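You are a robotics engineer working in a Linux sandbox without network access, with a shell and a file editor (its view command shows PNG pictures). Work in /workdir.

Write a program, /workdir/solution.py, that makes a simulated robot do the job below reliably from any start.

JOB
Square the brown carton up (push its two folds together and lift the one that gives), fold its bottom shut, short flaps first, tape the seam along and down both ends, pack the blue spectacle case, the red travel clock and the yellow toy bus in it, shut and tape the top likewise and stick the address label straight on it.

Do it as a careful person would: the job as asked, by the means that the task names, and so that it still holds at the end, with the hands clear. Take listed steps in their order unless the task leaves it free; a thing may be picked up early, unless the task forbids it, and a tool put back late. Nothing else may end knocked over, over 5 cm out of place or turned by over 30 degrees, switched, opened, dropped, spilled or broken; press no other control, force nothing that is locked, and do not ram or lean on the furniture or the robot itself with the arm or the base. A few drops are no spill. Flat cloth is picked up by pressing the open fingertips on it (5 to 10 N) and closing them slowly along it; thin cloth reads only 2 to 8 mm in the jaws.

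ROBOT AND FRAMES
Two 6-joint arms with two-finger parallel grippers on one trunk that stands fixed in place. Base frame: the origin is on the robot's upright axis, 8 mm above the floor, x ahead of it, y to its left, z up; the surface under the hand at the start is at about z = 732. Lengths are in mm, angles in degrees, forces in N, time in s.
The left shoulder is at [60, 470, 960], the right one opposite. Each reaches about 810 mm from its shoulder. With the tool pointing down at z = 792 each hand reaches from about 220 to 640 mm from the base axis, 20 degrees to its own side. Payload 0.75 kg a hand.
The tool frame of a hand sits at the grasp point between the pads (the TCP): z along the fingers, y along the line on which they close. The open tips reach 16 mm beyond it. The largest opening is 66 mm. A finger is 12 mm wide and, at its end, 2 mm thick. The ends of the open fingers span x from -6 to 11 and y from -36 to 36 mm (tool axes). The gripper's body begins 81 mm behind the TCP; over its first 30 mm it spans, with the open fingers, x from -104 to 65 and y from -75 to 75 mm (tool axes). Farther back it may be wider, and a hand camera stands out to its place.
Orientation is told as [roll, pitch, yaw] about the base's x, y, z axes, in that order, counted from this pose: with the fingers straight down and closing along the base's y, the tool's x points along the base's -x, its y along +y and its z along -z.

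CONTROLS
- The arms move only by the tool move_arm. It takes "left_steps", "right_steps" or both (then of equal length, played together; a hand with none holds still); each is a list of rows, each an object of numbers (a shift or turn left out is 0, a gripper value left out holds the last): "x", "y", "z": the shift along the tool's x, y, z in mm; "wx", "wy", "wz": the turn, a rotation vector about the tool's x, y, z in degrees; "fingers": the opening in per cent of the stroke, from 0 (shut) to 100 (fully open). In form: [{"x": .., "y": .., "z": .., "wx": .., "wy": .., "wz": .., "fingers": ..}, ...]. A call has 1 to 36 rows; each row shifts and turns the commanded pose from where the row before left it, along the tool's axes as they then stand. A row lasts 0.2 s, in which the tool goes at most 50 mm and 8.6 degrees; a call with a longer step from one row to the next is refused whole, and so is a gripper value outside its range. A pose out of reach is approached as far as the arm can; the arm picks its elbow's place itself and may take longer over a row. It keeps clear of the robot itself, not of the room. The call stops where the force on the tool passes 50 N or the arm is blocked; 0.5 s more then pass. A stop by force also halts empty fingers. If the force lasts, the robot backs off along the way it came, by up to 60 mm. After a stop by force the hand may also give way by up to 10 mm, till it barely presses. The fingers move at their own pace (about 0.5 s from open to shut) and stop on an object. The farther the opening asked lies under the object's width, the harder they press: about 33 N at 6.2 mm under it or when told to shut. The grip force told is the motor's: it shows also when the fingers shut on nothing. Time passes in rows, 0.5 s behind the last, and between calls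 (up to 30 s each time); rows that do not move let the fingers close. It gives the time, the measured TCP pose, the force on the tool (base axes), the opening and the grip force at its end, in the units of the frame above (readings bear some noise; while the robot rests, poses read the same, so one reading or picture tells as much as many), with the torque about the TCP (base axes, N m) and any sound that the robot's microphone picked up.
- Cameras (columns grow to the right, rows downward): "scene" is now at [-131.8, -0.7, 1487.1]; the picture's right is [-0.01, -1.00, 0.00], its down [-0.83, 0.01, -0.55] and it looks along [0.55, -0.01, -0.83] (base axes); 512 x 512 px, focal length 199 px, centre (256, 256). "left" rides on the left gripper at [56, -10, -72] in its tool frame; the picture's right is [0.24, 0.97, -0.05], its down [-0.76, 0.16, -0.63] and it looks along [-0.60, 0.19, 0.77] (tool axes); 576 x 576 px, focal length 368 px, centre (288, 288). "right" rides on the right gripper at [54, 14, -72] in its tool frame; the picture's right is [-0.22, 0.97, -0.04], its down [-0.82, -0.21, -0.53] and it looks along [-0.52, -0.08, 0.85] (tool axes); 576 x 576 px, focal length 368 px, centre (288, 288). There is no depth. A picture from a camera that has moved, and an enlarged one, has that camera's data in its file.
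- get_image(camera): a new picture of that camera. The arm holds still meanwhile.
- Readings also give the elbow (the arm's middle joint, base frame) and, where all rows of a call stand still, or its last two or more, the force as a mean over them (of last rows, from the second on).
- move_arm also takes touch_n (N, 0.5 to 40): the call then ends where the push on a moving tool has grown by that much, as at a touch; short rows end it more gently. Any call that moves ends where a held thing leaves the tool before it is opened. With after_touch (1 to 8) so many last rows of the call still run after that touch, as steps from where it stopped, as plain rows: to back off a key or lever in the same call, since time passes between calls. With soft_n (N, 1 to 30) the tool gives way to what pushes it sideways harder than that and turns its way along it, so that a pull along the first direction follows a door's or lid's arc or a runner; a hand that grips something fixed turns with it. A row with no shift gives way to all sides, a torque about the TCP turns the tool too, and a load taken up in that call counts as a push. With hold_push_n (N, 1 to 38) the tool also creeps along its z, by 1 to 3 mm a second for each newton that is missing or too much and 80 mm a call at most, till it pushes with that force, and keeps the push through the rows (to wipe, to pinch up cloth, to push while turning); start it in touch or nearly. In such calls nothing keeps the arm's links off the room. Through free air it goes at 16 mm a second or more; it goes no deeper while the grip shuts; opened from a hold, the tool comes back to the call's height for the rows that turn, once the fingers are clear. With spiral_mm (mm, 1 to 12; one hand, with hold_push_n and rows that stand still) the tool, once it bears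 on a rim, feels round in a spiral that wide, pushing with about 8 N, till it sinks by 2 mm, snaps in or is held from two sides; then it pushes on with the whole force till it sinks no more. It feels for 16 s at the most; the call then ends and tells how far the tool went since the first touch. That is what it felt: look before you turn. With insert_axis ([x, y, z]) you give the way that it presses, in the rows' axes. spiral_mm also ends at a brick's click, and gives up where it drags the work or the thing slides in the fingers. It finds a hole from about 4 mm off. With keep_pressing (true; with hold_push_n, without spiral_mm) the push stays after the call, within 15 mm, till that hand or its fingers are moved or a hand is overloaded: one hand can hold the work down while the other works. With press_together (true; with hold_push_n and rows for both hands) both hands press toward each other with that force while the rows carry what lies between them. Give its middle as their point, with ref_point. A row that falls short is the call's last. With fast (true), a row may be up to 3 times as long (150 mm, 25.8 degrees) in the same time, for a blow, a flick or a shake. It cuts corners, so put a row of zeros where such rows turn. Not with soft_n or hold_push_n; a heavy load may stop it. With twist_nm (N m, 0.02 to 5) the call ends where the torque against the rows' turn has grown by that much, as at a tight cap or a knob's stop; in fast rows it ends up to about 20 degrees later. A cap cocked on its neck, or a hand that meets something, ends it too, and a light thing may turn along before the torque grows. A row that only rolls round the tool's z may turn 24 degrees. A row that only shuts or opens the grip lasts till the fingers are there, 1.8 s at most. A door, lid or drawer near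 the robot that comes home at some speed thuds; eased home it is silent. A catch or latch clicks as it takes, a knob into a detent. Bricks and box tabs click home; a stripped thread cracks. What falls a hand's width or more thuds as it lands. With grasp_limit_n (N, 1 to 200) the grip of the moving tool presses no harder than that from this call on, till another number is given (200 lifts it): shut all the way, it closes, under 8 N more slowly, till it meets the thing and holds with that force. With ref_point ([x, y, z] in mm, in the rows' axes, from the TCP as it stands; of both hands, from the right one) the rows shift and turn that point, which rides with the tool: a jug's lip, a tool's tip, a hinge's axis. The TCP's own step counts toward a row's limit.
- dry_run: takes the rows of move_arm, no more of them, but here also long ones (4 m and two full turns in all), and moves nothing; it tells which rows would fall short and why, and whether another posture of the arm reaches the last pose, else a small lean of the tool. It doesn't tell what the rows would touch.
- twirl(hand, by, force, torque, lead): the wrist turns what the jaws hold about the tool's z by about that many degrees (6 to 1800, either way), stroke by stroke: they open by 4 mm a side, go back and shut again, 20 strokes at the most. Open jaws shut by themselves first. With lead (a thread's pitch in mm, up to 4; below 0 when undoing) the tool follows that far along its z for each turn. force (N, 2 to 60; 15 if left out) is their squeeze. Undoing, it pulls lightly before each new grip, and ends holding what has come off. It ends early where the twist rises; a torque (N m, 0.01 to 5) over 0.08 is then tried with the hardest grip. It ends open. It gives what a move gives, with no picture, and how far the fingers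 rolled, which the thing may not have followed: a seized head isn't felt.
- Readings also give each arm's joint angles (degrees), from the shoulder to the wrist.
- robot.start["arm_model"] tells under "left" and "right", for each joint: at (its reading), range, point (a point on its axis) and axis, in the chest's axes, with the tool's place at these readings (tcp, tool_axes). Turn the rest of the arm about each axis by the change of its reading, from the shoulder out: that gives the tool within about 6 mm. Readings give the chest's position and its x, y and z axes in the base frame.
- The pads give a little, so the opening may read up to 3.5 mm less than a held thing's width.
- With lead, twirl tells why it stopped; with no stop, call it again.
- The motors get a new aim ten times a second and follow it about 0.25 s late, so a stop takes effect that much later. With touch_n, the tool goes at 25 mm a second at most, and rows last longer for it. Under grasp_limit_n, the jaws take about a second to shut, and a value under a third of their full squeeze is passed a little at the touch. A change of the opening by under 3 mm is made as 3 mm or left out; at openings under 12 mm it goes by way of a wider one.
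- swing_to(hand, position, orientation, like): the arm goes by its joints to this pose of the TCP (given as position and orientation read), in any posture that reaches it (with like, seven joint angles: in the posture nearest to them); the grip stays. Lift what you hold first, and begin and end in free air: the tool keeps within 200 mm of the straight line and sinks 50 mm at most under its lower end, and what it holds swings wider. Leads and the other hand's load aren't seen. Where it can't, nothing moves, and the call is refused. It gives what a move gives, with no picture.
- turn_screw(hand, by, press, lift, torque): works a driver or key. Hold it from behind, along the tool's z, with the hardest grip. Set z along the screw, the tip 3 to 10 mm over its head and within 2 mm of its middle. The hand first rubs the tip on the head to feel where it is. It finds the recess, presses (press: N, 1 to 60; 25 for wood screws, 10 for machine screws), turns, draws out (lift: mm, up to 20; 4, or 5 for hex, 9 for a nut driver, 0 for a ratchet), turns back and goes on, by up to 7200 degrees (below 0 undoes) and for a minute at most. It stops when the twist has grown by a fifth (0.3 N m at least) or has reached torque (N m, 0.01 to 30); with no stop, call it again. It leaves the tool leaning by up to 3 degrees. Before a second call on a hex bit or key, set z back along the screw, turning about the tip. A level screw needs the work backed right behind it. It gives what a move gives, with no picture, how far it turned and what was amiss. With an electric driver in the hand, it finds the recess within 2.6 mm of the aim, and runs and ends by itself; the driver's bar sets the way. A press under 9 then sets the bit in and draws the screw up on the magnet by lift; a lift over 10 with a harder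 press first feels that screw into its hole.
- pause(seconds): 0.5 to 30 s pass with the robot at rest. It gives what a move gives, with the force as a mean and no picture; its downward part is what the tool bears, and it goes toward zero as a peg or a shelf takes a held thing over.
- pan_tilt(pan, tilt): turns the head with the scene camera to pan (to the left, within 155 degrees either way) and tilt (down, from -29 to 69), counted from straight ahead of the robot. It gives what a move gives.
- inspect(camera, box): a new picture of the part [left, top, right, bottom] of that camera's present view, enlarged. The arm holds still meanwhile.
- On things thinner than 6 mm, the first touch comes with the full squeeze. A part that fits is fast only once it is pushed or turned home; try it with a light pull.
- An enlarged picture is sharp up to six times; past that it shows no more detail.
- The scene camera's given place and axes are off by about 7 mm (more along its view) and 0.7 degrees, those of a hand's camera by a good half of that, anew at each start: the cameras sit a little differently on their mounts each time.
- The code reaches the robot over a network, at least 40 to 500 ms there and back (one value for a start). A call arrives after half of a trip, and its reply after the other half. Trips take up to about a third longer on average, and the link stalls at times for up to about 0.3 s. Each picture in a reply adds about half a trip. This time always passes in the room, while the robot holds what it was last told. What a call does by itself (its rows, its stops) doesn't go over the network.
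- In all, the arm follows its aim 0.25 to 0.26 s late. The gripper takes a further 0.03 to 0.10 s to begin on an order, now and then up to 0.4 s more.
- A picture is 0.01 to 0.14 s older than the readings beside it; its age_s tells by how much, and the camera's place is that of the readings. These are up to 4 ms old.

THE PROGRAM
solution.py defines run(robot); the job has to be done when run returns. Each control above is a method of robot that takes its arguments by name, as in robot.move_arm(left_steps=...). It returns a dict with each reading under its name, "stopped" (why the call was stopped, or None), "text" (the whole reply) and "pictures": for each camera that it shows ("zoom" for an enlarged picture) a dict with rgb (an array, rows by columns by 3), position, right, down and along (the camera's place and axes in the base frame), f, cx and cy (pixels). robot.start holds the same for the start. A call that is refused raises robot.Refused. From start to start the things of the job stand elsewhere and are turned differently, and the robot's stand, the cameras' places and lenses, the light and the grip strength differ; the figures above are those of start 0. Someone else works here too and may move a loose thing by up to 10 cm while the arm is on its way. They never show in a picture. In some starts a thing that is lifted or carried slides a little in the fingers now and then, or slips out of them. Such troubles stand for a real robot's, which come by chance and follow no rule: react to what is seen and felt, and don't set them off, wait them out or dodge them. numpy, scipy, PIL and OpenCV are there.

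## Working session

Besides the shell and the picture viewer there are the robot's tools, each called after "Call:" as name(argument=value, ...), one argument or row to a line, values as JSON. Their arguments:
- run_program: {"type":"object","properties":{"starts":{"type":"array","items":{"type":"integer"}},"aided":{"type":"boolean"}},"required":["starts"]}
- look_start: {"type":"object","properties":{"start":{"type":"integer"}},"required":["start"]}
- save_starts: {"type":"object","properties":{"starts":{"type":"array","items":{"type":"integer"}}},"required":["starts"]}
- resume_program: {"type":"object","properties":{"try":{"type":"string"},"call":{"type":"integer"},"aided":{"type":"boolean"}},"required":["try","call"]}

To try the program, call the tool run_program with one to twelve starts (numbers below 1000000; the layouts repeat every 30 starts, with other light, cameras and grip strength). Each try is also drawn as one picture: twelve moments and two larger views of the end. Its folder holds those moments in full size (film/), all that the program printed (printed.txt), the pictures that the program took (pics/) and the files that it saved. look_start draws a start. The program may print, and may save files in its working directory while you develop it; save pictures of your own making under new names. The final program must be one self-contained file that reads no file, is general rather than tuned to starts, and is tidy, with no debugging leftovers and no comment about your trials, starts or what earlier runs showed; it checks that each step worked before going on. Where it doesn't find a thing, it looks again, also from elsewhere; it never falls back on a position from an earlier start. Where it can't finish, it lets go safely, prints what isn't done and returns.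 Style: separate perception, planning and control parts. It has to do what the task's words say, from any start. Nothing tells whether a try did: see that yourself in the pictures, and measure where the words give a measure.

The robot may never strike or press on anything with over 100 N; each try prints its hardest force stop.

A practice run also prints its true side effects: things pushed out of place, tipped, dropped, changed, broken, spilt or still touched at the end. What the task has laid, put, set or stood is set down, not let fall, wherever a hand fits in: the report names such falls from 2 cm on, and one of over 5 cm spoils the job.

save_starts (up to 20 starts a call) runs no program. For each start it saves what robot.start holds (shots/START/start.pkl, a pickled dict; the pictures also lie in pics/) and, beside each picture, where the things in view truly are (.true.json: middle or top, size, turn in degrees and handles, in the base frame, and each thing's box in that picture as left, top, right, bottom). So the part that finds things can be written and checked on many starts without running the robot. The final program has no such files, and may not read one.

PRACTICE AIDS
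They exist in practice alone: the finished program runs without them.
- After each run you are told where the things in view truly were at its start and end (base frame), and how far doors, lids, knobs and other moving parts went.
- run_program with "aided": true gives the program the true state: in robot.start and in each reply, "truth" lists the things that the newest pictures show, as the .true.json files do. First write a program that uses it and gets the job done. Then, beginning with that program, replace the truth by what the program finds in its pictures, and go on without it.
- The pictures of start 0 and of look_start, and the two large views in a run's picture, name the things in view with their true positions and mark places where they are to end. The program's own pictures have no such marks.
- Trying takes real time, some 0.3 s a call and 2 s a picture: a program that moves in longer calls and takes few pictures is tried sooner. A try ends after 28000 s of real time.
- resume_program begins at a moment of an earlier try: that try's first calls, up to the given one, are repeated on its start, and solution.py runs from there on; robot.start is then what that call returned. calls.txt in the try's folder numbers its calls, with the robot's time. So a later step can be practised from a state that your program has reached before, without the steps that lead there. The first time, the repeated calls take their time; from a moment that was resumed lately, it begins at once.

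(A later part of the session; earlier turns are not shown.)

```bash
cd /workdir; cat > tmp/e.py <<'EOF'
import sys; sys.path.insert(0,'/workdir/dev')
from sub import *
sub('k_', "'turn lean roll')):", "'turn lean roll aside')):")
sub('k_', "LABEL_LENGTH / 2 + x, 0, z), axes)", "LABEL_LENGTH / 2 + x, self.aside, z), axes)")
sub('k_', '''    return best_of((LabelGrip(*values) for values in around(either_way(45, 15), (65, 58), (90, -90))), least(slacks))
''', '''    postures = around(either_way(45, 15), (65, 58), (90, -90))
    in_the_middle, to_the_left = ([LabelGrip(*posture, aside) for posture in postures] for aside in (0, 18))
    return best_of(in_the_middle, least(slacks)) or best_of(to_the_left, least(slacks))
''')
EOF
python3 tmp/e.py; cd dev; export OMP_NUM_THREADS=1; time JIT=1 timeout 560 python3 sim.py : 15,22 2>&1 | cut -c1-220; cd ..; python3 build.py final; python3 dev/lint.py; awk 'length>120' solution.py | head
```

```text
15 32s sim1167 [335, -130, -54]   
22 13s sim1121 [395, -90, -44]   
unused var eye in seen_from 719
[438, 573, 674]
real	0m32.333s
user	0m44.618s
sys	0m0.101s
```

Call:
run_program(
  starts=[261,262,234,235,236,237,238,239,240,241],
)

```text
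start 261: the program ran to its end; ended at 1065 s after 427 calls; force stops 0; side effects: none; picture: runs/150_start261/film.png
truly, at the start (base frame, mm): brown carton middle [355.0, -214.0, 750.0], turned -102.0 degrees; blue spectacle case middle [334.0, 212.0, 767.0], turned 177.0 degrees; brown carton inside top [311.0, -204.0, 821.0], turned -102.0 degrees; red travel clock middle [407.0, 109.0, 762.0], turned 96.0 degrees; yellow toy bus middle [313.0, -32.0, 770.0], turned -117.0 degrees; address label middle [508.0, -74.0, 823.0], turned -108.0 degrees; brown carton back wall middle [325.0, -350.0, 759.0], turned to 178.0 degrees (shut 90.0, open 0.0); brown carton back top flap middle [409.0, -369.0, 759.0], turned to 0.0 degrees (shut 90.0, open 0.0); brown carton front top flap middle [439.0, -232.0, 750.0], turned to 0.0 degrees (shut 90.0, open 0.0); brown carton back bottom flap middle [241.0, -332.0, 759.0], turned to 0.0 degrees (shut 90.0, open 0.0); brown carton left wall middle [362.0, -179.0, 756.0], turned to 2.0 degrees (shut 90.0, open 0.0); brown carton left top flap middle [443.0, -197.0, 756.0], turned to 0.0 degrees (shut 90.0, open 0.0); brown carton front bottom flap middle [270.0, -195.0, 750.0], turned to 0.0 degrees (shut 90.0, open 0.0); brown carton left bottom flap middle [282.0, -162.0, 756.0], turned to 0.0 degrees (shut 90.0, open 0.0); parcel leaflet middle [585.0, -498.0, 881.0], turned -103.0 degrees; label feeder middle [533.0, -81.0, 785.0], turned -108.0 degrees
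truly, at the end (base frame, mm): brown carton middle [275.0, -251.0, 869.0], turned -46.0 degrees; blue spectacle case middle [334.0, 212.0, 767.0], turned 177.0 degrees; red travel clock middle [407.0, 109.0, 762.0], turned 96.0 degrees; yellow toy bus middle [481.0, 226.0, 770.0], turned -68.0 degrees; address label middle [508.0, -74.0, 823.0], turned -108.0 degrees; brown carton front bottom flap middle [295.0, -231.0, 941.0], turned to 53.2 degrees (shut 90.0, open 0.0); brown carton right bottom flap middle [379.0, -254.0, 916.0], turned to 89.8 degrees (shut 90.0, open 0.0); red tape gun middle [384.0, -510.0, 777.0], turned 83.0 degrees; brown carton right wall middle [403.0, -281.0, 869.0], turned to 87.2 degrees (shut 90.0, open 0.0); brown carton back bottom flap middle [363.0, -175.0, 943.0], turned to 50.3 degrees (shut 90.0, open 0.0); brown carton left bottom flap middle [279.0, -153.0, 917.0], turned to 89.5 degrees (shut 90.0, open 0.0); parcel leaflet middle [585.0, -498.0, 881.0], turned -103.0 degrees; brown carton front top flap middle [275.0, -250.0, 783.0], turned to 1.4 degrees (shut 90.0, open 0.0); brown carton right top flap middle [402.0, -281.0, 787.0], turned to -0.0 degrees (shut 90.0, open 0.0)
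truly, parts that move: brown carton back wall turns from 90 (shut) to 0 (open) degrees: 178 at the start, 45 to 178 on the way, 92.8 at the end; brown carton back top flap turns from 90 (shut) to 0 (open) degrees: 0 at the start, -0.1 to 16.5 on the way, 2.5 at the end; brown carton front top flap turns from 90 (shut) to 0 (open) degrees: 0 at the start, -1 to 4.1 on the way, 1.4 at the end; brown carton back bottom flap turns from 90 (shut) to 0 (open) degrees: 0 at the start, -16.8 to 90.4 on the way, 50.3 at the end; brown carton left wall turns from 90 (shut) to 0 (open) degrees: 2 at the start, 2 to 135 on the way, 87.2 at the end; brown carton left top flap turns from 90 (shut) to 0 (open) degrees: 0 at the start, 0 to 0 on the way, 0 at the end; brown carton front bottom flap turns from 90 (shut) to 0 (open) degrees: 0 at the start, 0 to 90.4 on the way, 53.2 at the end; brown carton left bottom flap turns from 90 (shut) to 0 (open) degrees: 0 at the start, 0 to 164.4 on the way, 89.5 at the end
Once more, since the tape gun had to be laid ready.
Once more, since the long flaps do not lie flat.
Once more, since the long flaps do not lie flat.
Once more, since the long flaps do not lie flat.
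Once more, since the long flaps do not lie flat.
Once more, since the long flaps do not lie flat.
Once more, since the long flaps do not lie flat.
Once more, since the long flaps do not lie flat.
Once more, since the long flaps do not lie flat.
Once more, since the long flaps do not lie flat.
Once more, since the long flaps do not lie flat.
Once more, since the long flaps do not lie flat.
Stopped, since the long flaps do not lie flat. Not done: taping the bottom; turning it over; spreading its top flaps; packing the spectacle case, the toy bus and the travel clock; folding the top shut; taping the top; sticking the address label on.

start 262: the program ran to its end; ended at 1685 s after 580 calls; force stops 0; side effects: none; picture: runs/150_start262/film.png
truly, at the start (base frame, mm): blue spectacle case middle [206.0, 353.0, 757.0], turned 89.0 degrees; brown carton inside top [398.0, -31.0, 813.0], turned -98.0 degrees; red travel clock middle [299.0, 363.0, 752.0], turned 169.0 degrees; yellow toy bus middle [257.0, 120.0, 760.0], turned 8.0 degrees; address label middle [486.0, 161.0, 815.0], turned -65.0 degrees; red tape gun middle [445.0, -460.0, 768.0], turned 57.0 degrees; label feeder middle [510.0, 172.0, 777.0], turned -65.0 degrees; brown carton right top flap middle [500.0, -222.0, 744.0], turned to -0.0 degrees (shut 90.0, open 0.0); brown carton back top flap middle [508.0, -187.0, 750.0], turned to 0.0 degrees (shut 90.0, open 0.0); brown carton back wall middle [423.0, -175.0, 750.0], turned to 178.0 degrees (shut 90.0, open 0.0); brown carton left bottom flap middle [366.0, 9.0, 747.0], turned to 0.0 degrees (shut 90.0, open 0.0); brown carton left wall middle [447.0, -2.0, 747.0], turned to 2.0 degrees (shut 90.0, open 0.0);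 brown carton back bottom flap middle [337.0, -163.0, 750.0], turned to 0.0 degrees (shut 90.0, open 0.0); brown carton front bottom flap middle [357.0, -25.0, 741.0], turned to 0.0 degrees (shut 90.0, open 0.0); parcel leaflet middle [762.0, -158.0, 872.0], turned -84.0 degrees; brown carton left top flap middle [529.0, -14.0, 747.0], turned to 0.0 degrees (shut 90.0, open 0.0)
truly, at the end (base frame, mm): brown carton middle [454.0, -39.0, 792.0], turned -47.0 degrees; blue spectacle case middle [442.0, -87.0, 764.0], turned -49.0 degrees; red travel clock middle [403.0, -97.0, 798.0], turned 38.0 degrees; yellow toy bus middle [388.0, -119.0, 765.0], turned 128.0 degrees; address label middle [419.0, -78.0, 844.0], turned -139.0 degrees; red tape gun middle [449.0, -454.0, 768.0], turned 55.0 degrees
truly, parts that move: brown carton right top flap turns from 90 (shut) to 0 (open) degrees: -0 at the start, -0 to 102.4 on the way, 89.9 at the end; brown carton back top flap turns from 90 (shut) to 0 (open) degrees: 0 at the start, -70.8 to 90.4 on the way, 90.2 at the end; brown carton back wall turns from 90 (shut) to 0 (open) degrees: 178 at the start, 45 to 178 on the way, 92.3 at the end; brown carton left bottom flap turns from 90 (shut) to 0 (open) degrees: 0 at the start, 0 to 163.2 on the way, 89.7 at the end; brown carton left wall turns from 90 (shut) to 0 (open) degrees: 2 at the start, 2 to 135 on the way, 87.7 at the end; brown carton back bottom flap turns from 90 (shut) to 0 (open) degrees: 0 at the start, -15.9 to 90.4 on the way, 90 at the end; brown carton front bottom flap turns from 90 (shut) to 0 (open) degrees: 0 at the start, 0 to 90.4 on the way, 90 at the end; brown carton left top flap turns from 90 (shut) to 0 (open) degrees: 0 at the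 start, 0 to 166.2 on the way, 91 at the end
Once more, since the spectacle case had to be pulled nearer.
Once more, since the spectacle case had to be pulled nearer.
Once more, since the spectacle case had to be laid ready.
Once more, since a finger came down on the spectacle case.
Once more, since a finger came down on the spectacle case.
Once more, since the tape gun droops too far.
The parcel is packed, taped and labelled.

start 234: the program ran to its end; ended at 1772 s after 700 calls; force stops 0; side effects: none; picture: runs/150_start234/film.png
truly, at the start (base frame, mm): brown carton middle [459.0, -199.0, 746.0], turned -122.0 degrees; blue spectacle case middle [451.0, 59.0, 762.0], turned -98.0 degrees; brown carton inside top [421.0, -176.0, 818.0], turned -122.0 degrees; red travel clock middle [440.0, 224.0, 757.0], turned 16.0 degrees; yellow toy bus middle [366.0, 2.0, 763.0], turned 84.0 degrees; address label middle [610.0, 69.0, 819.0], turned -129.0 degrees; brown carton back bottom flap middle [312.0, -273.0, 755.0], turned to 0.0 degrees (shut 90.0, open 0.0); brown carton front bottom flap middle [385.0, -154.0, 746.0], turned to 0.0 degrees (shut 90.0, open 0.0); brown carton left bottom flap middle [407.0, -126.0, 752.0], turned to 0.0 degrees (shut 90.0, open 0.0); brown carton back wall middle [385.0, -318.0, 755.0], turned to 178.0 degrees (shut 90.0, open 0.0); brown carton left wall middle [477.0, -169.0, 752.0], turned to 2.0 degrees (shut 90.0, open 0.0); brown carton back top flap middle [459.0, -364.0, 755.0], turned to 0.0 degrees (shut 90.0, open 0.0); brown carton front top flap middle [532.0, -245.0, 746.0], turned to 0.0 degrees (shut 90.0, open 0.0); brown carton left top flap middle [547.0, -213.0, 752.0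], turned to 0.0 degrees (shut 90.0, open 0.0); label feeder middle [630.0, 52.0, 782.0], turned -129.0 degrees; red tape gun middle [432.0, -544.0, 773.0], turned 15.0 degrees
truly, at the end (base frame, mm): brown carton middle [471.0, -36.0, 797.0], turned -45.0 degrees; blue spectacle case middle [460.0, -91.0, 769.0], turned -44.0 degrees; brown carton inside top [420.0, -87.0, 752.0], turned -45.0 degrees; red travel clock middle [435.0, -107.0, 802.0], turned 46.0 degrees; yellow toy bus middle [406.0, -125.0, 768.0], turned 137.0 degrees; address label middle [435.0, -74.0, 849.0], turned -134.0 degrees; red tape gun middle [444.0, -543.0, 773.0], turned 12.0 degrees
truly, parts that move: brown carton back bottom flap turns from 90 (shut) to 0 (open) degrees: 0 at the start, -16.4 to 90.5 on the way, 90 at the end; brown carton front bottom flap turns from 90 (shut) to 0 (open) degrees: 0 at the start, 0 to 90.5 on the way, 90 at the end; brown carton left bottom flap turns from 90 (shut) to 0 (open) degrees: 0 at the start, 0 to 165.2 on the way, 89.7 at the end; brown carton back wall turns from 90 (shut) to 0 (open) degrees: 178 at the start, 45 to 178 on the way, 92 at the end; brown carton left wall turns from 90 (shut) to 0 (open) degrees: 2 at the start, 2 to 135 on the way, 88 at the end; brown carton back top flap turns from 90 (shut) to 0 (open) degrees: 0 at the start, -64.1 to 90.3 on the way, 90.2 at the end; brown carton front top flap turns from 90 (shut) to 0 (open) degrees: 0 at the start, -77.1 to 90.4 on the way, 90.3 at the end; brown carton left top flap turns from 90 (shut) to 0 (open) degrees: 0 at the start, -0.1 to 163 on the way, 89.9 at the end
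Once more, since the spectacle case is not where it was.
Once more, since the spectacle case had to be pulled nearer.
Once more, since the right hand has missed or lost what it was to hold.
Once more, since the tape gun had to be turned over.
Once more, since the tape gun had to be turned over.
Once more, since the tape gun was not at its place.
Once more, since the right hand has missed or lost what it was to hold.
Once more, since the tape gun had to be turned over.
Once more, since the tape gun had to be turned over.
Once more, since the tape gun had to be turned over.
Once more, since the tape gun had to be turned over.
The parcel is packed, taped and labelled.

start 235: the program ran to its end; ended at 1548 s after 538 calls; force stops 0; side effects: none; picture: runs/150_start235/film.png
truly, at the start (base frame, mm): brown carton middle [322.0, -161.0, 738.0], turned -101.0 degrees; blue spectacle case middle [492.0, 220.0, 756.0], turned -95.0 degrees; brown carton inside top [279.0, -152.0, 810.0], turned -101.0 degrees; red travel clock middle [372.0, 12.0, 749.0], turned -44.0 degrees; yellow toy bus middle [353.0, 178.0, 757.0], turned -118.0 degrees; address label middle [516.0, 12.0, 812.0], turned -97.0 degrees; brown carton back top flap middle [379.0, -316.0, 747.0], turned to 0.0 degrees (shut 90.0, open 0.0); brown carton front top flap middle [407.0, -178.0, 738.0], turned to 0.0 degrees (shut 90.0, open 0.0); brown carton back wall middle [295.0, -298.0, 747.0], turned to 178.0 degrees (shut 90.0, open 0.0); brown carton left top flap middle [410.0, -143.0, 745.0], turned to 0.0 degrees (shut 90.0, open 0.0); brown carton left wall middle [329.0, -127.0, 745.0], turned to 2.0 degrees (shut 90.0, open 0.0); brown carton back bottom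 flap middle [210.0, -281.0, 747.0], turned to 0.0 degrees (shut 90.0, open 0.0); label feeder middle [542.0, 9.0, 774.0], turned -97.0 degrees; brown carton left bottom flap middle [249.0, -110.0, 745.0], turned to 0.0 degrees (shut 90.0, open 0.0); parcel leaflet middle [685.0, -345.0, 869.0], turned -104.0 degrees; red tape gun middle [348.0, -570.0, 765.0], turned -44.0 degrees
truly, at the end (base frame, mm): brown carton middle [443.0, -46.0, 789.0], turned -48.0 degrees; blue spectacle case middle [435.0, -99.0, 763.0], turned 126.0 degrees; brown carton inside top [390.0, -94.0, 744.0], turned -48.0 degrees; red travel clock middle [390.0, -106.0, 796.0], turned -46.0 degrees; yellow toy bus middle [369.0, -122.0, 762.0], turned -45.0 degrees; address label middle [402.0, -81.0, 843.0], turned -139.0 degrees; red tape gun middle [345.0, -575.0, 765.0], turned -52.0 degrees
truly, parts that move: brown carton back top flap turns from 90 (shut) to 0 (open) degrees: 0 at the start, -68.7 to 90.3 on the way, 89.8 at the end; brown carton front top flap turns from 90 (shut) to 0 (open) degrees: 0 at the start, -77.7 to 90.4 on the way, 90.3 at the end; brown carton back wall turns from 90 (shut) to 0 (open) degrees: 178 at the start, 45 to 178 on the way, 92.8 at the end; brown carton left top flap turns from 90 (shut) to 0 (open) degrees: 0 at the start, 0 to 166.5 on the way, 91.7 at the end; brown carton left wall turns from 90 (shut) to 0 (open) degrees: 2 at the start, 2 to 135 on the way, 87.2 at the end; brown carton back bottom flap turns from 90 (shut) to 0 (open) degrees: 0 at the start, -16.7 to 90.4 on the way, 90 at the end; brown carton left bottom flap turns from 90 (shut) to 0 (open) degrees: 0 at the start, 0 to 167.7 on the way, 89.7 at the end;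 brown carton front bottom flap turns from 90 (shut) to 0 (open) degrees: 0 at the start, -5.5 to 90.4 on the way, 89.7 at the end
Once more, since a fold has slipped off the fingertips.
Once more, since the tape gun is not where it was.
Once more, since the tape gun was not at its place.
The parcel is packed, taped and labelled.

start 236: the program ran to its end; ended at 1469 s after 545 calls; force stops 0; side effects: none; picture: runs/150_start236/film.png
truly, at the start (base frame, mm): blue spectacle case middle [282.0, 84.0, 749.0], turned -99.0 degrees; brown carton inside top [221.0, -133.0, 804.0], turned -81.0 degrees; red travel clock middle [422.0, 226.0, 744.0], turned -112.0 degrees; yellow toy bus middle [293.0, 232.0, 752.0], turned -72.0 degrees; address label middle [414.0, 60.0, 806.0], turned -98.0 degrees; label feeder middle [440.0, 56.0, 768.0], turned -98.0 degrees; brown carton front top flap middle [350.0, -114.0, 733.0], turned to 0.0 degrees (shut 90.0, open 0.0); brown carton left top flap middle [341.0, -80.0, 739.0], turned to 0.0 degrees (shut 90.0, open 0.0); brown carton left wall middle [260.0, -92.0, 739.0], turned to 2.0 degrees (shut 90.0, open 0.0); brown carton back top flap middle [372.0, -252.0, 741.0], turned to 0.0 degrees (shut 90.0, open 0.0); brown carton back wall middle [286.0, -265.0, 741.0], turned to 178.0 degrees (shut 90.0, open 0.0); brown carton back bottom flap middle [201.0, -278.0, 741.0], turned to 0.0 degrees (shut 90.0, open 0.0); red tape gun middle [417.0, -477.0, 760.0], turned 50.0 degrees; parcel leaflet middle [699.0, -172.0, 863.0], turned -83.0 degrees
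truly, at the end (base frame, mm): brown carton middle [411.0, -60.0, 783.0], turned -40.0 degrees; blue spectacle case middle [401.0, -114.0, 756.0], turned 140.0 degrees; red travel clock middle [384.0, -134.0, 791.0], turned 136.0 degrees; yellow toy bus middle [349.0, -151.0, 757.0], turned -39.0 degrees; address label middle [379.0, -100.0, 836.0], turned -130.0 degrees; red tape gun middle [421.0, -473.0, 760.0], turned 47.0 degrees
truly, parts that move: brown carton front top flap turns from 90 (shut) to 0 (open) degrees: 0 at the start, -78.5 to 90.3 on the way, 90.2 at the end; brown carton left top flap turns from 90 (shut) to 0 (open) degrees: 0 at the start, 0 to 164.8 on the way, 89.9 at the end; brown carton left wall turns from 90 (shut) to 0 (open) degrees: 2 at the start, 2 to 135 on the way, 87.2 at the end; brown carton back top flap turns from 90 (shut) to 0 (open) degrees: 0 at the start, -67.8 to 90.3 on the way, 89.8 at the end; brown carton back wall turns from 90 (shut) to 0 (open) degrees: 178 at the start, 45 to 178 on the way, 92.8 at the end; brown carton back bottom flap turns from 90 (shut) to 0 (open) degrees: 0 at the start, -13 to 90.4 on the way, 90 at the end; brown carton left bottom flap turns from 90 (shut) to 0 (open) degrees: 0 at the start, 0 to 162.5 on the way, 89.7 at the end; brown carton front bottom flap turns from 90 (shut) to 0 (open) degrees: 0 at the start, 0 to 90.3 on the way, 90 at the end
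Once more, since a finger came down on the spectacle case.
Once more, since a finger came down on the spectacle case.
The parcel is packed, taped and labelled.

start 237: the program ran to its end; ended at 1378 s after 514 calls; force stops 0; side effects: none; picture: runs/150_start237/film.png
truly, at the start (base frame, mm): brown carton middle [387.0, -181.0, 738.0], turned -86.0 degrees; blue spectacle case middle [361.0, 254.0, 756.0], turned -29.0 degrees; brown carton inside top [342.0, -184.0, 810.0], turned -86.0 degrees; red travel clock middle [587.0, 148.0, 750.0], turned 139.0 degrees; yellow toy bus middle [356.0, -12.0, 757.0], turned -134.0 degrees; address label middle [557.0, -7.0, 812.0], turned -92.0 degrees; brown carton left wall middle [384.0, -146.0, 745.0], turned to 2.0 degrees (shut 90.0, open 0.0); brown carton left bottom flap middle [302.0, -152.0, 745.0], turned to 0.0 degrees (shut 90.0, open 0.0); brown carton front bottom flap middle [301.0, -187.0, 738.0], turned to 0.0 degrees (shut 90.0, open 0.0); brown carton left top flap middle [466.0, -140.0, 745.0], turned to 0.0 degrees (shut 90.0, open 0.0); brown carton front top flap middle [473.0, -175.0, 738.0], turned to 0.0 degrees (shut 90.0, open 0.0); brown carton back wall middle [397.0, -320.0, 747.0], turned to 178.0 degrees (shut 90.0, open 0.0); brown carton back bottom flap middle [311.0, -327.0, 747.0], turned to 0.0 degrees (shut 90.0, open 0.0); brown carton back top flap middle [483.0, -314.0, 747.0], turned to 0.0 degrees (shut 90.0, open 0.0); label feeder middle [583.0, -7.0, 774.0], turned -92.0 degrees; parcel leaflet middle [681.0, -349.0, 869.0], turned -103.0 degrees
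truly, at the end (base frame, mm): brown carton middle [438.0, -44.0, 789.0], turned -44.0 degrees; blue spectacle case middle [435.0, -93.0, 763.0], turned -54.0 degrees; brown carton inside top [388.0, -95.0, 744.0], turned -44.0 degrees; red travel clock middle [391.0, -105.0, 797.0], turned 135.0 degrees; yellow toy bus middle [373.0, -124.0, 762.0], turned -44.0 degrees; address label middle [400.0, -81.0, 842.0], turned -133.0 degrees; red tape gun middle [330.0, -558.0, 766.0], turned 51.0 degrees
truly, parts that move: brown carton left wall turns from 90 (shut) to 0 (open) degrees: 2 at the start, 2 to 135 on the way, 88.9 at the end; brown carton left bottom flap turns from 90 (shut) to 0 (open) degrees: 0 at the start, 0 to 157.8 on the way, 89.7 at the end; brown carton front bottom flap turns from 90 (shut) to 0 (open) degrees: 0 at the start, 0 to 90.5 on the way, 90 at the end; brown carton left top flap turns from 90 (shut) to 0 (open) degrees: 0 at the start, 0 to 165.4 on the way, 89.7 at the end; brown carton front top flap turns from 90 (shut) to 0 (open) degrees: 0 at the start, -79.4 to 90.3 on the way, 89.6 at the end; brown carton back wall turns from 90 (shut) to 0 (open) degrees: 178 at the start, 45 to 178 on the way, 91.1 at the end; brown carton back bottom flap turns from 90 (shut) to 0 (open) degrees: 0 at the start, -15 to 90.5 on the way, 90 at the end; brown carton back top flap turns from 90 (shut) to 0 (open) degrees: 0 at the start, -67.7 to 90.3 on the way, 89.4 at the end
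Once more, since the spectacle case had to be laid ready.
The parcel is packed, taped and labelled.

start 238: the program ran to its end; ended at 1645 s after 586 calls; force stops 0; side effects: none; picture: runs/150_start238/film.png
truly, at the start (base frame, mm): brown carton middle [480.0, -118.0, 732.0], turned -96.0 degrees; blue spectacle case middle [431.0, 268.0, 749.0], turned -93.0 degrees; brown carton inside top [435.0, -113.0, 804.0], turned -96.0 degrees; red travel clock middle [306.0, 226.0, 743.0], turned 143.0 degrees; yellow toy bus middle [331.0, 117.0, 751.0], turned -132.0 degrees; address label middle [561.0, 87.0, 805.0], turned -78.0 degrees; brown carton front bottom flap middle [394.0, -109.0, 732.0], turned to 0.0 degrees (shut 90.0, open 0.0); brown carton left bottom flap middle [402.0, -74.0, 738.0], turned to 0.0 degrees (shut 90.0, open 0.0); brown carton back bottom flap middle [378.0, -248.0, 741.0], turned to 0.0 degrees (shut 90.0, open 0.0); brown carton left wall middle [484.0, -84.0, 738.0], turned to 2.0 degrees (shut 90.0, open 0.0); brown carton back wall middle [464.0, -257.0, 741.0], turned to 178.0 degrees (shut 90.0, open 0.0); brown carton left top flap middle [566.0, -93.0, 738.0], turned to 0.0 degrees (shut 90.0, open 0.0); brown carton front top flap middle [565.0, -128.0, 732.0], turned to 0.0 degrees (shut 90.0, open 0.0); label feeder middle [587.0, 92.0, 768.0], turned -78.0 degrees; brown carton back top flap middle [550.0, -267.0, 741.0], turned to 0.0 degrees (shut 90.0, open 0.0)
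truly, at the end (base frame, mm): brown carton middle [436.0, -56.0, 783.0], turned -44.0 degrees; blue spectacle case middle [416.0, -114.0, 756.0], turned -43.0 degrees; red travel clock middle [397.0, -120.0, 789.0], turned 47.0 degrees; yellow toy bus middle [389.0, -161.0, 757.0], turned -44.0 degrees; address label middle [402.0, -91.0, 835.0], turned -132.0 degrees
truly, parts that move: brown carton front bottom flap turns from 90 (shut) to 0 (open) degrees: 0 at the start, 0 to 90.3 on the way, 89.7 at the end; brown carton left bottom flap turns from 90 (shut) to 0 (open) degrees: 0 at the start, 0 to 159.9 on the way, 89.6 at the end; brown carton back bottom flap turns from 90 (shut) to 0 (open) degrees: 0 at the start, -16.4 to 90.4 on the way, 89.7 at the end; brown carton left wall turns from 90 (shut) to 0 (open) degrees: 2 at the start, 2 to 135 on the way, 88.8 at the end; brown carton back wall turns from 90 (shut) to 0 (open) degrees: 178 at the start, 45 to 178 on the way, 91.2 at the end; brown carton left top flap turns from 90 (shut) to 0 (open) degrees: 0 at the start, 0 to 169.3 on the way, 95.1 at the end; brown carton front top flap turns from 90 (shut) to 0 (open) degrees: 0 at the start, -94.5 to 90.6 on the way, 90.3 at the end; brown carton back top flap turns from 90 (shut) to 0 (open) degrees: 0 at the start, -54.3 to 90.3 on the way, 90.2 at the end
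Once more, since the long flaps do not stay apart.
Once more, since the long flaps jam.
Once more, since the tape has gaps.
The parcel is packed, taped and labelled.

start 239: the program ran to its end; ended at 1456 s after 547 calls; force stops 0; side effects: none; picture: runs/150_start239/film.png
truly, at the start (base frame, mm): brown carton middle [493.0, -97.0, 750.0], turned -91.0 degrees; blue spectacle case middle [300.0, 330.0, 767.0], turned -109.0 degrees; brown carton inside top [448.0, -97.0, 821.0], turned -91.0 degrees; red travel clock middle [663.0, 160.0, 760.0], turned -93.0 degrees; yellow toy bus middle [334.0, 182.0, 767.0], turned -160.0 degrees; address label middle [498.0, 134.0, 823.0], turned -90.0 degrees; label feeder middle [523.0, 134.0, 785.0], turned -90.0 degrees; brown carton front bottom flap middle [407.0, -96.0, 750.0], turned to 0.0 degrees (shut 90.0, open 0.0); brown carton back bottom flap middle [405.0, -236.0, 758.0], turned to 0.0 degrees (shut 90.0, open 0.0); brown carton left bottom flap middle [411.0, -61.0, 756.0], turned to 0.0 degrees (shut 90.0, open 0.0); brown carton back wall middle [491.0, -237.0, 758.0], turned to 178.0 degrees (shut 90.0, open 0.0); brown carton left wall middle [493.0, -62.0, 756.0], turned to 2.0 degrees (shut 90.0, open 0.0); brown carton left top flap middle [576.0, -63.0, 756.0], turned to 0.0 degrees (shut 90.0, open 0.0); brown carton front top flap middle [579.0, -98.0, 750.0], turned to 0.0 degrees (shut 90.0, open 0.0); brown carton back top flap middle [578.0, -238.0, 758.0], turned to 0.0 degrees (shut 90.0, open 0.0); red tape gun middle [515.0, -452.0, 777.0], turned 31.0 degrees
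truly, at the end (base frame, mm): brown carton middle [444.0, -41.0, 800.0], turned -46.0 degrees; blue spectacle case middle [434.0, -99.0, 774.0], turned 135.0 degrees; red travel clock middle [395.0, -107.0, 804.0], turned 135.0 degrees; yellow toy bus middle [376.0, -125.0, 772.0], turned 133.0 degrees; address label middle [404.0, -80.0, 853.0], turned -136.0 degrees
truly, parts that move: brown carton front bottom flap turns from 90 (shut) to 0 (open) degrees: 0 at the start, -1.7 to 90.5 on the way, 90 at the end; brown carton back bottom flap turns from 90 (shut) to 0 (open) degrees: 0 at the start, -15.2 to 90.5 on the way, 90 at the end; brown carton left bottom flap turns from 90 (shut) to 0 (open) degrees: 0 at the start, 0 to 167.8 on the way, 89.7 at the end; brown carton back wall turns from 90 (shut) to 0 (open) degrees: 178 at the start, 45 to 178 on the way, 92.2 at the end; brown carton left wall turns from 90 (shut) to 0 (open) degrees: 2 at the start, 2 to 135 on the way, 87.8 at the end; brown carton left top flap turns from 90 (shut) to 0 (open) degrees: 0 at the start, 0 to 165 on the way, 90 at the end; brown carton front top flap turns from 90 (shut) to 0 (open) degrees: 0 at the start, -70.6 to 90.4 on the way, 90.3 at the end; brown carton back top flap turns from 90 (shut) to 0 (open) degrees: 0 at the start, -69.6 to 90.3 on the way, 90.2 at the end
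Once more, since the travel clock had to be pulled nearer.
The parcel is packed, taped and labelled.

start 240: the program ran to its end; ended at 1339 s after 480 calls; force stops 0; side effects: none; picture: runs/150_start240/film.png
truly, at the start (base frame, mm): brown carton middle [372.0, -144.0, 733.0], turned -93.0 degrees; blue spectacle case middle [333.0, 194.0, 751.0], turned -2.0 degrees; brown carton inside top [327.0, -141.0, 805.0], turned -93.0 degrees; red travel clock middle [341.0, 298.0, 744.0], turned -43.0 degrees; yellow toy bus middle [354.0, 102.0, 752.0], turned -39.0 degrees; address label middle [507.0, 48.0, 807.0], turned -120.0 degrees; brown carton left bottom flap middle [292.0, -104.0, 740.0], turned to 0.0 degrees (shut 90.0, open 0.0); brown carton left wall middle [374.0, -108.0, 740.0], turned to 2.0 degrees (shut 90.0, open 0.0); brown carton front bottom flap middle [286.0, -138.0, 733.0], turned to 0.0 degrees (shut 90.0, open 0.0); brown carton left top flap middle [456.0, -113.0, 740.0], turned to 0.0 degrees (shut 90.0, open 0.0); brown carton front top flap middle [458.0, -149.0, 733.0], turned to 0.0 degrees (shut 90.0, open 0.0); brown carton back wall middle [364.0, -283.0, 742.0], turned to 178.0 degrees (shut 90.0, open 0.0); brown carton back bottom flap middle [277.0, -278.0, 742.0], turned to 0.0 degrees (shut 90.0, open 0.0); label feeder middle [529.0, 35.0, 769.0], turned -120.0 degrees; brown carton back top flap middle [450.0, -288.0, 742.0], turned to 0.0 degrees (shut 90.0, open 0.0)
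truly, at the end (base frame, mm): brown carton middle [440.0, -35.0, 784.0], turned -45.0 degrees; blue spectacle case middle [425.0, -85.0, 758.0], turned -45.0 degrees; red travel clock middle [396.0, -102.0, 790.0], turned -132.0 degrees; yellow toy bus middle [374.0, -126.0, 757.0], turned -43.0 degrees; address label middle [406.0, -72.0, 837.0], turned -135.0 degrees; red tape gun middle [415.0, -513.0, 761.0], turned 7.0 degrees
truly, parts that move: brown carton left bottom flap turns from 90 (shut) to 0 (open) degrees: 0 at the start, 0 to 163.2 on the way, 89.7 at the end; brown carton left wall turns from 90 (shut) to 0 (open) degrees: 2 at the start, 2 to 135 on the way, 87.9 at the end; brown carton front bottom flap turns from 90 (shut) to 0 (open) degrees: 0 at the start, -1.5 to 90.4 on the way, 90 at the end; brown carton left top flap turns from 90 (shut) to 0 (open) degrees: 0 at the start, 0 to 165.5 on the way, 90.4 at the end; brown carton front top flap turns from 90 (shut) to 0 (open) degrees: 0 at the start, -75.5 to 90.4 on the way, 90.3 at the end; brown carton back wall turns from 90 (shut) to 0 (open) degrees: 178 at the start, 45 to 178 on the way, 92.1 at the end; brown carton back bottom flap turns from 90 (shut) to 0 (open) degrees: 0 at the start, -18.9 to 90.4 on the way, 90 at the end; brown carton back top flap turns from 90 (shut) to 0 (open) degrees: 0 at the start, -68.4 to 90.3 on the way, 90.2 at the end
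Once more, since the tape gun was not at its place.
The parcel is packed, taped and labelled.

start 241: the program ran to its end; ended at 1530 s after 561 calls; force stops 0; side effects: none; picture: runs/150_start241/film.png
truly, at the start (base frame, mm): brown carton middle [354.0, -271.0, 740.0], turned -58.0 degrees; blue spectacle case middle [379.0, 180.0, 756.0], turned -50.0 degrees; brown carton inside top [316.0, -294.0, 812.0], turned -58.0 degrees; red travel clock middle [481.0, 92.0, 751.0], turned -58.0 degrees; yellow toy bus middle [360.0, -28.0, 757.0], turned -12.0 degrees; address label middle [475.0, -39.0, 814.0], turned -88.0 degrees; brown carton left wall middle [335.0, -241.0, 747.0], turned to 2.0 degrees (shut 90.0, open 0.0); brown carton back wall middle [428.0, -389.0, 749.0], turned to 178.0 degrees (shut 90.0, open 0.0); brown carton left bottom flap middle [265.0, -285.0, 747.0], turned to 0.0 degrees (shut 90.0, open 0.0); brown carton front bottom flap middle [281.0, -317.0, 740.0], turned to 0.0 degrees (shut 90.0, open 0.0); brown carton back bottom flap middle [355.0, -435.0, 749.0], turned to 0.0 degrees (shut 90.0, open 0.0); brown carton left top flap middle [405.0, -197.0, 747.0], turned to 0.0 degrees (shut 90.0, open 0.0); brown carton front top flap middle [427.0, -225.0, 740.0], turned to 0.0 degrees (shut 90.0, open 0.0); brown carton back top flap middle [501.0, -344.0, 749.0], turned to 0.0 degrees (shut 90.0, open 0.0); label feeder middle [501.0, -38.0, 776.0], turned -88.0 degrees; parcel leaflet middle [701.0, -335.0, 871.0], turned -93.0 degrees
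truly, at the end (base frame, mm): brown carton middle [396.0, -103.0, 791.0], turned -43.0 degrees; blue spectacle case middle [382.0, -162.0, 763.0], turned 139.0 degrees; brown carton inside top [347.0, -156.0, 746.0], turned -43.0 degrees; red travel clock middle [357.0, -172.0, 792.0], turned -43.0 degrees; yellow toy bus middle [322.0, -188.0, 761.0], turned 140.0 degrees; address label middle [357.0, -140.0, 843.0], turned -133.0 degrees; red tape gun middle [395.0, -606.0, 767.0], turned 17.0 degrees; brown carton back top flap middle [326.0, -185.0, 841.0], turned to 90.1 degrees (shut 90.0, open 0.0)
truly, parts that move: brown carton left wall turns from 90 (shut) to 0 (open) degrees: 2 at the start, 2 to 135 on the way, 88.2 at the end; brown carton back wall turns from 90 (shut) to 0 (open) degrees: 178 at the start, 45 to 178 on the way, 91.8 at the end; brown carton left bottom flap turns from 90 (shut) to 0 (open) degrees: 0 at the start, 0 to 164.2 on the way, 89.7 at the end; brown carton front bottom flap turns from 90 (shut) to 0 (open) degrees: 0 at the start, 0 to 90.4 on the way, 90 at the end; brown carton back bottom flap turns from 90 (shut) to 0 (open) degrees: 0 at the start, -15.2 to 90.4 on the way, 90 at the end; brown carton left top flap turns from 90 (shut) to 0 (open) degrees: 0 at the start, 0 to 166.5 on the way, 90.4 at the end; brown carton front top flap turns from 90 (shut) to 0 (open) degrees: 0 at the start, -75.9 to 90.4 on the way, 90.2 at the end; brown carton back top flap turns from 90 (shut) to 0 (open) degrees: 0 at the start, -68.8 to 90.3 on the way, 90.1 at the end
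Once more, since the spectacle case had to be laid ready.
Once more, since the tape gun was not at its place.
The parcel is packed, taped and labelled.
```

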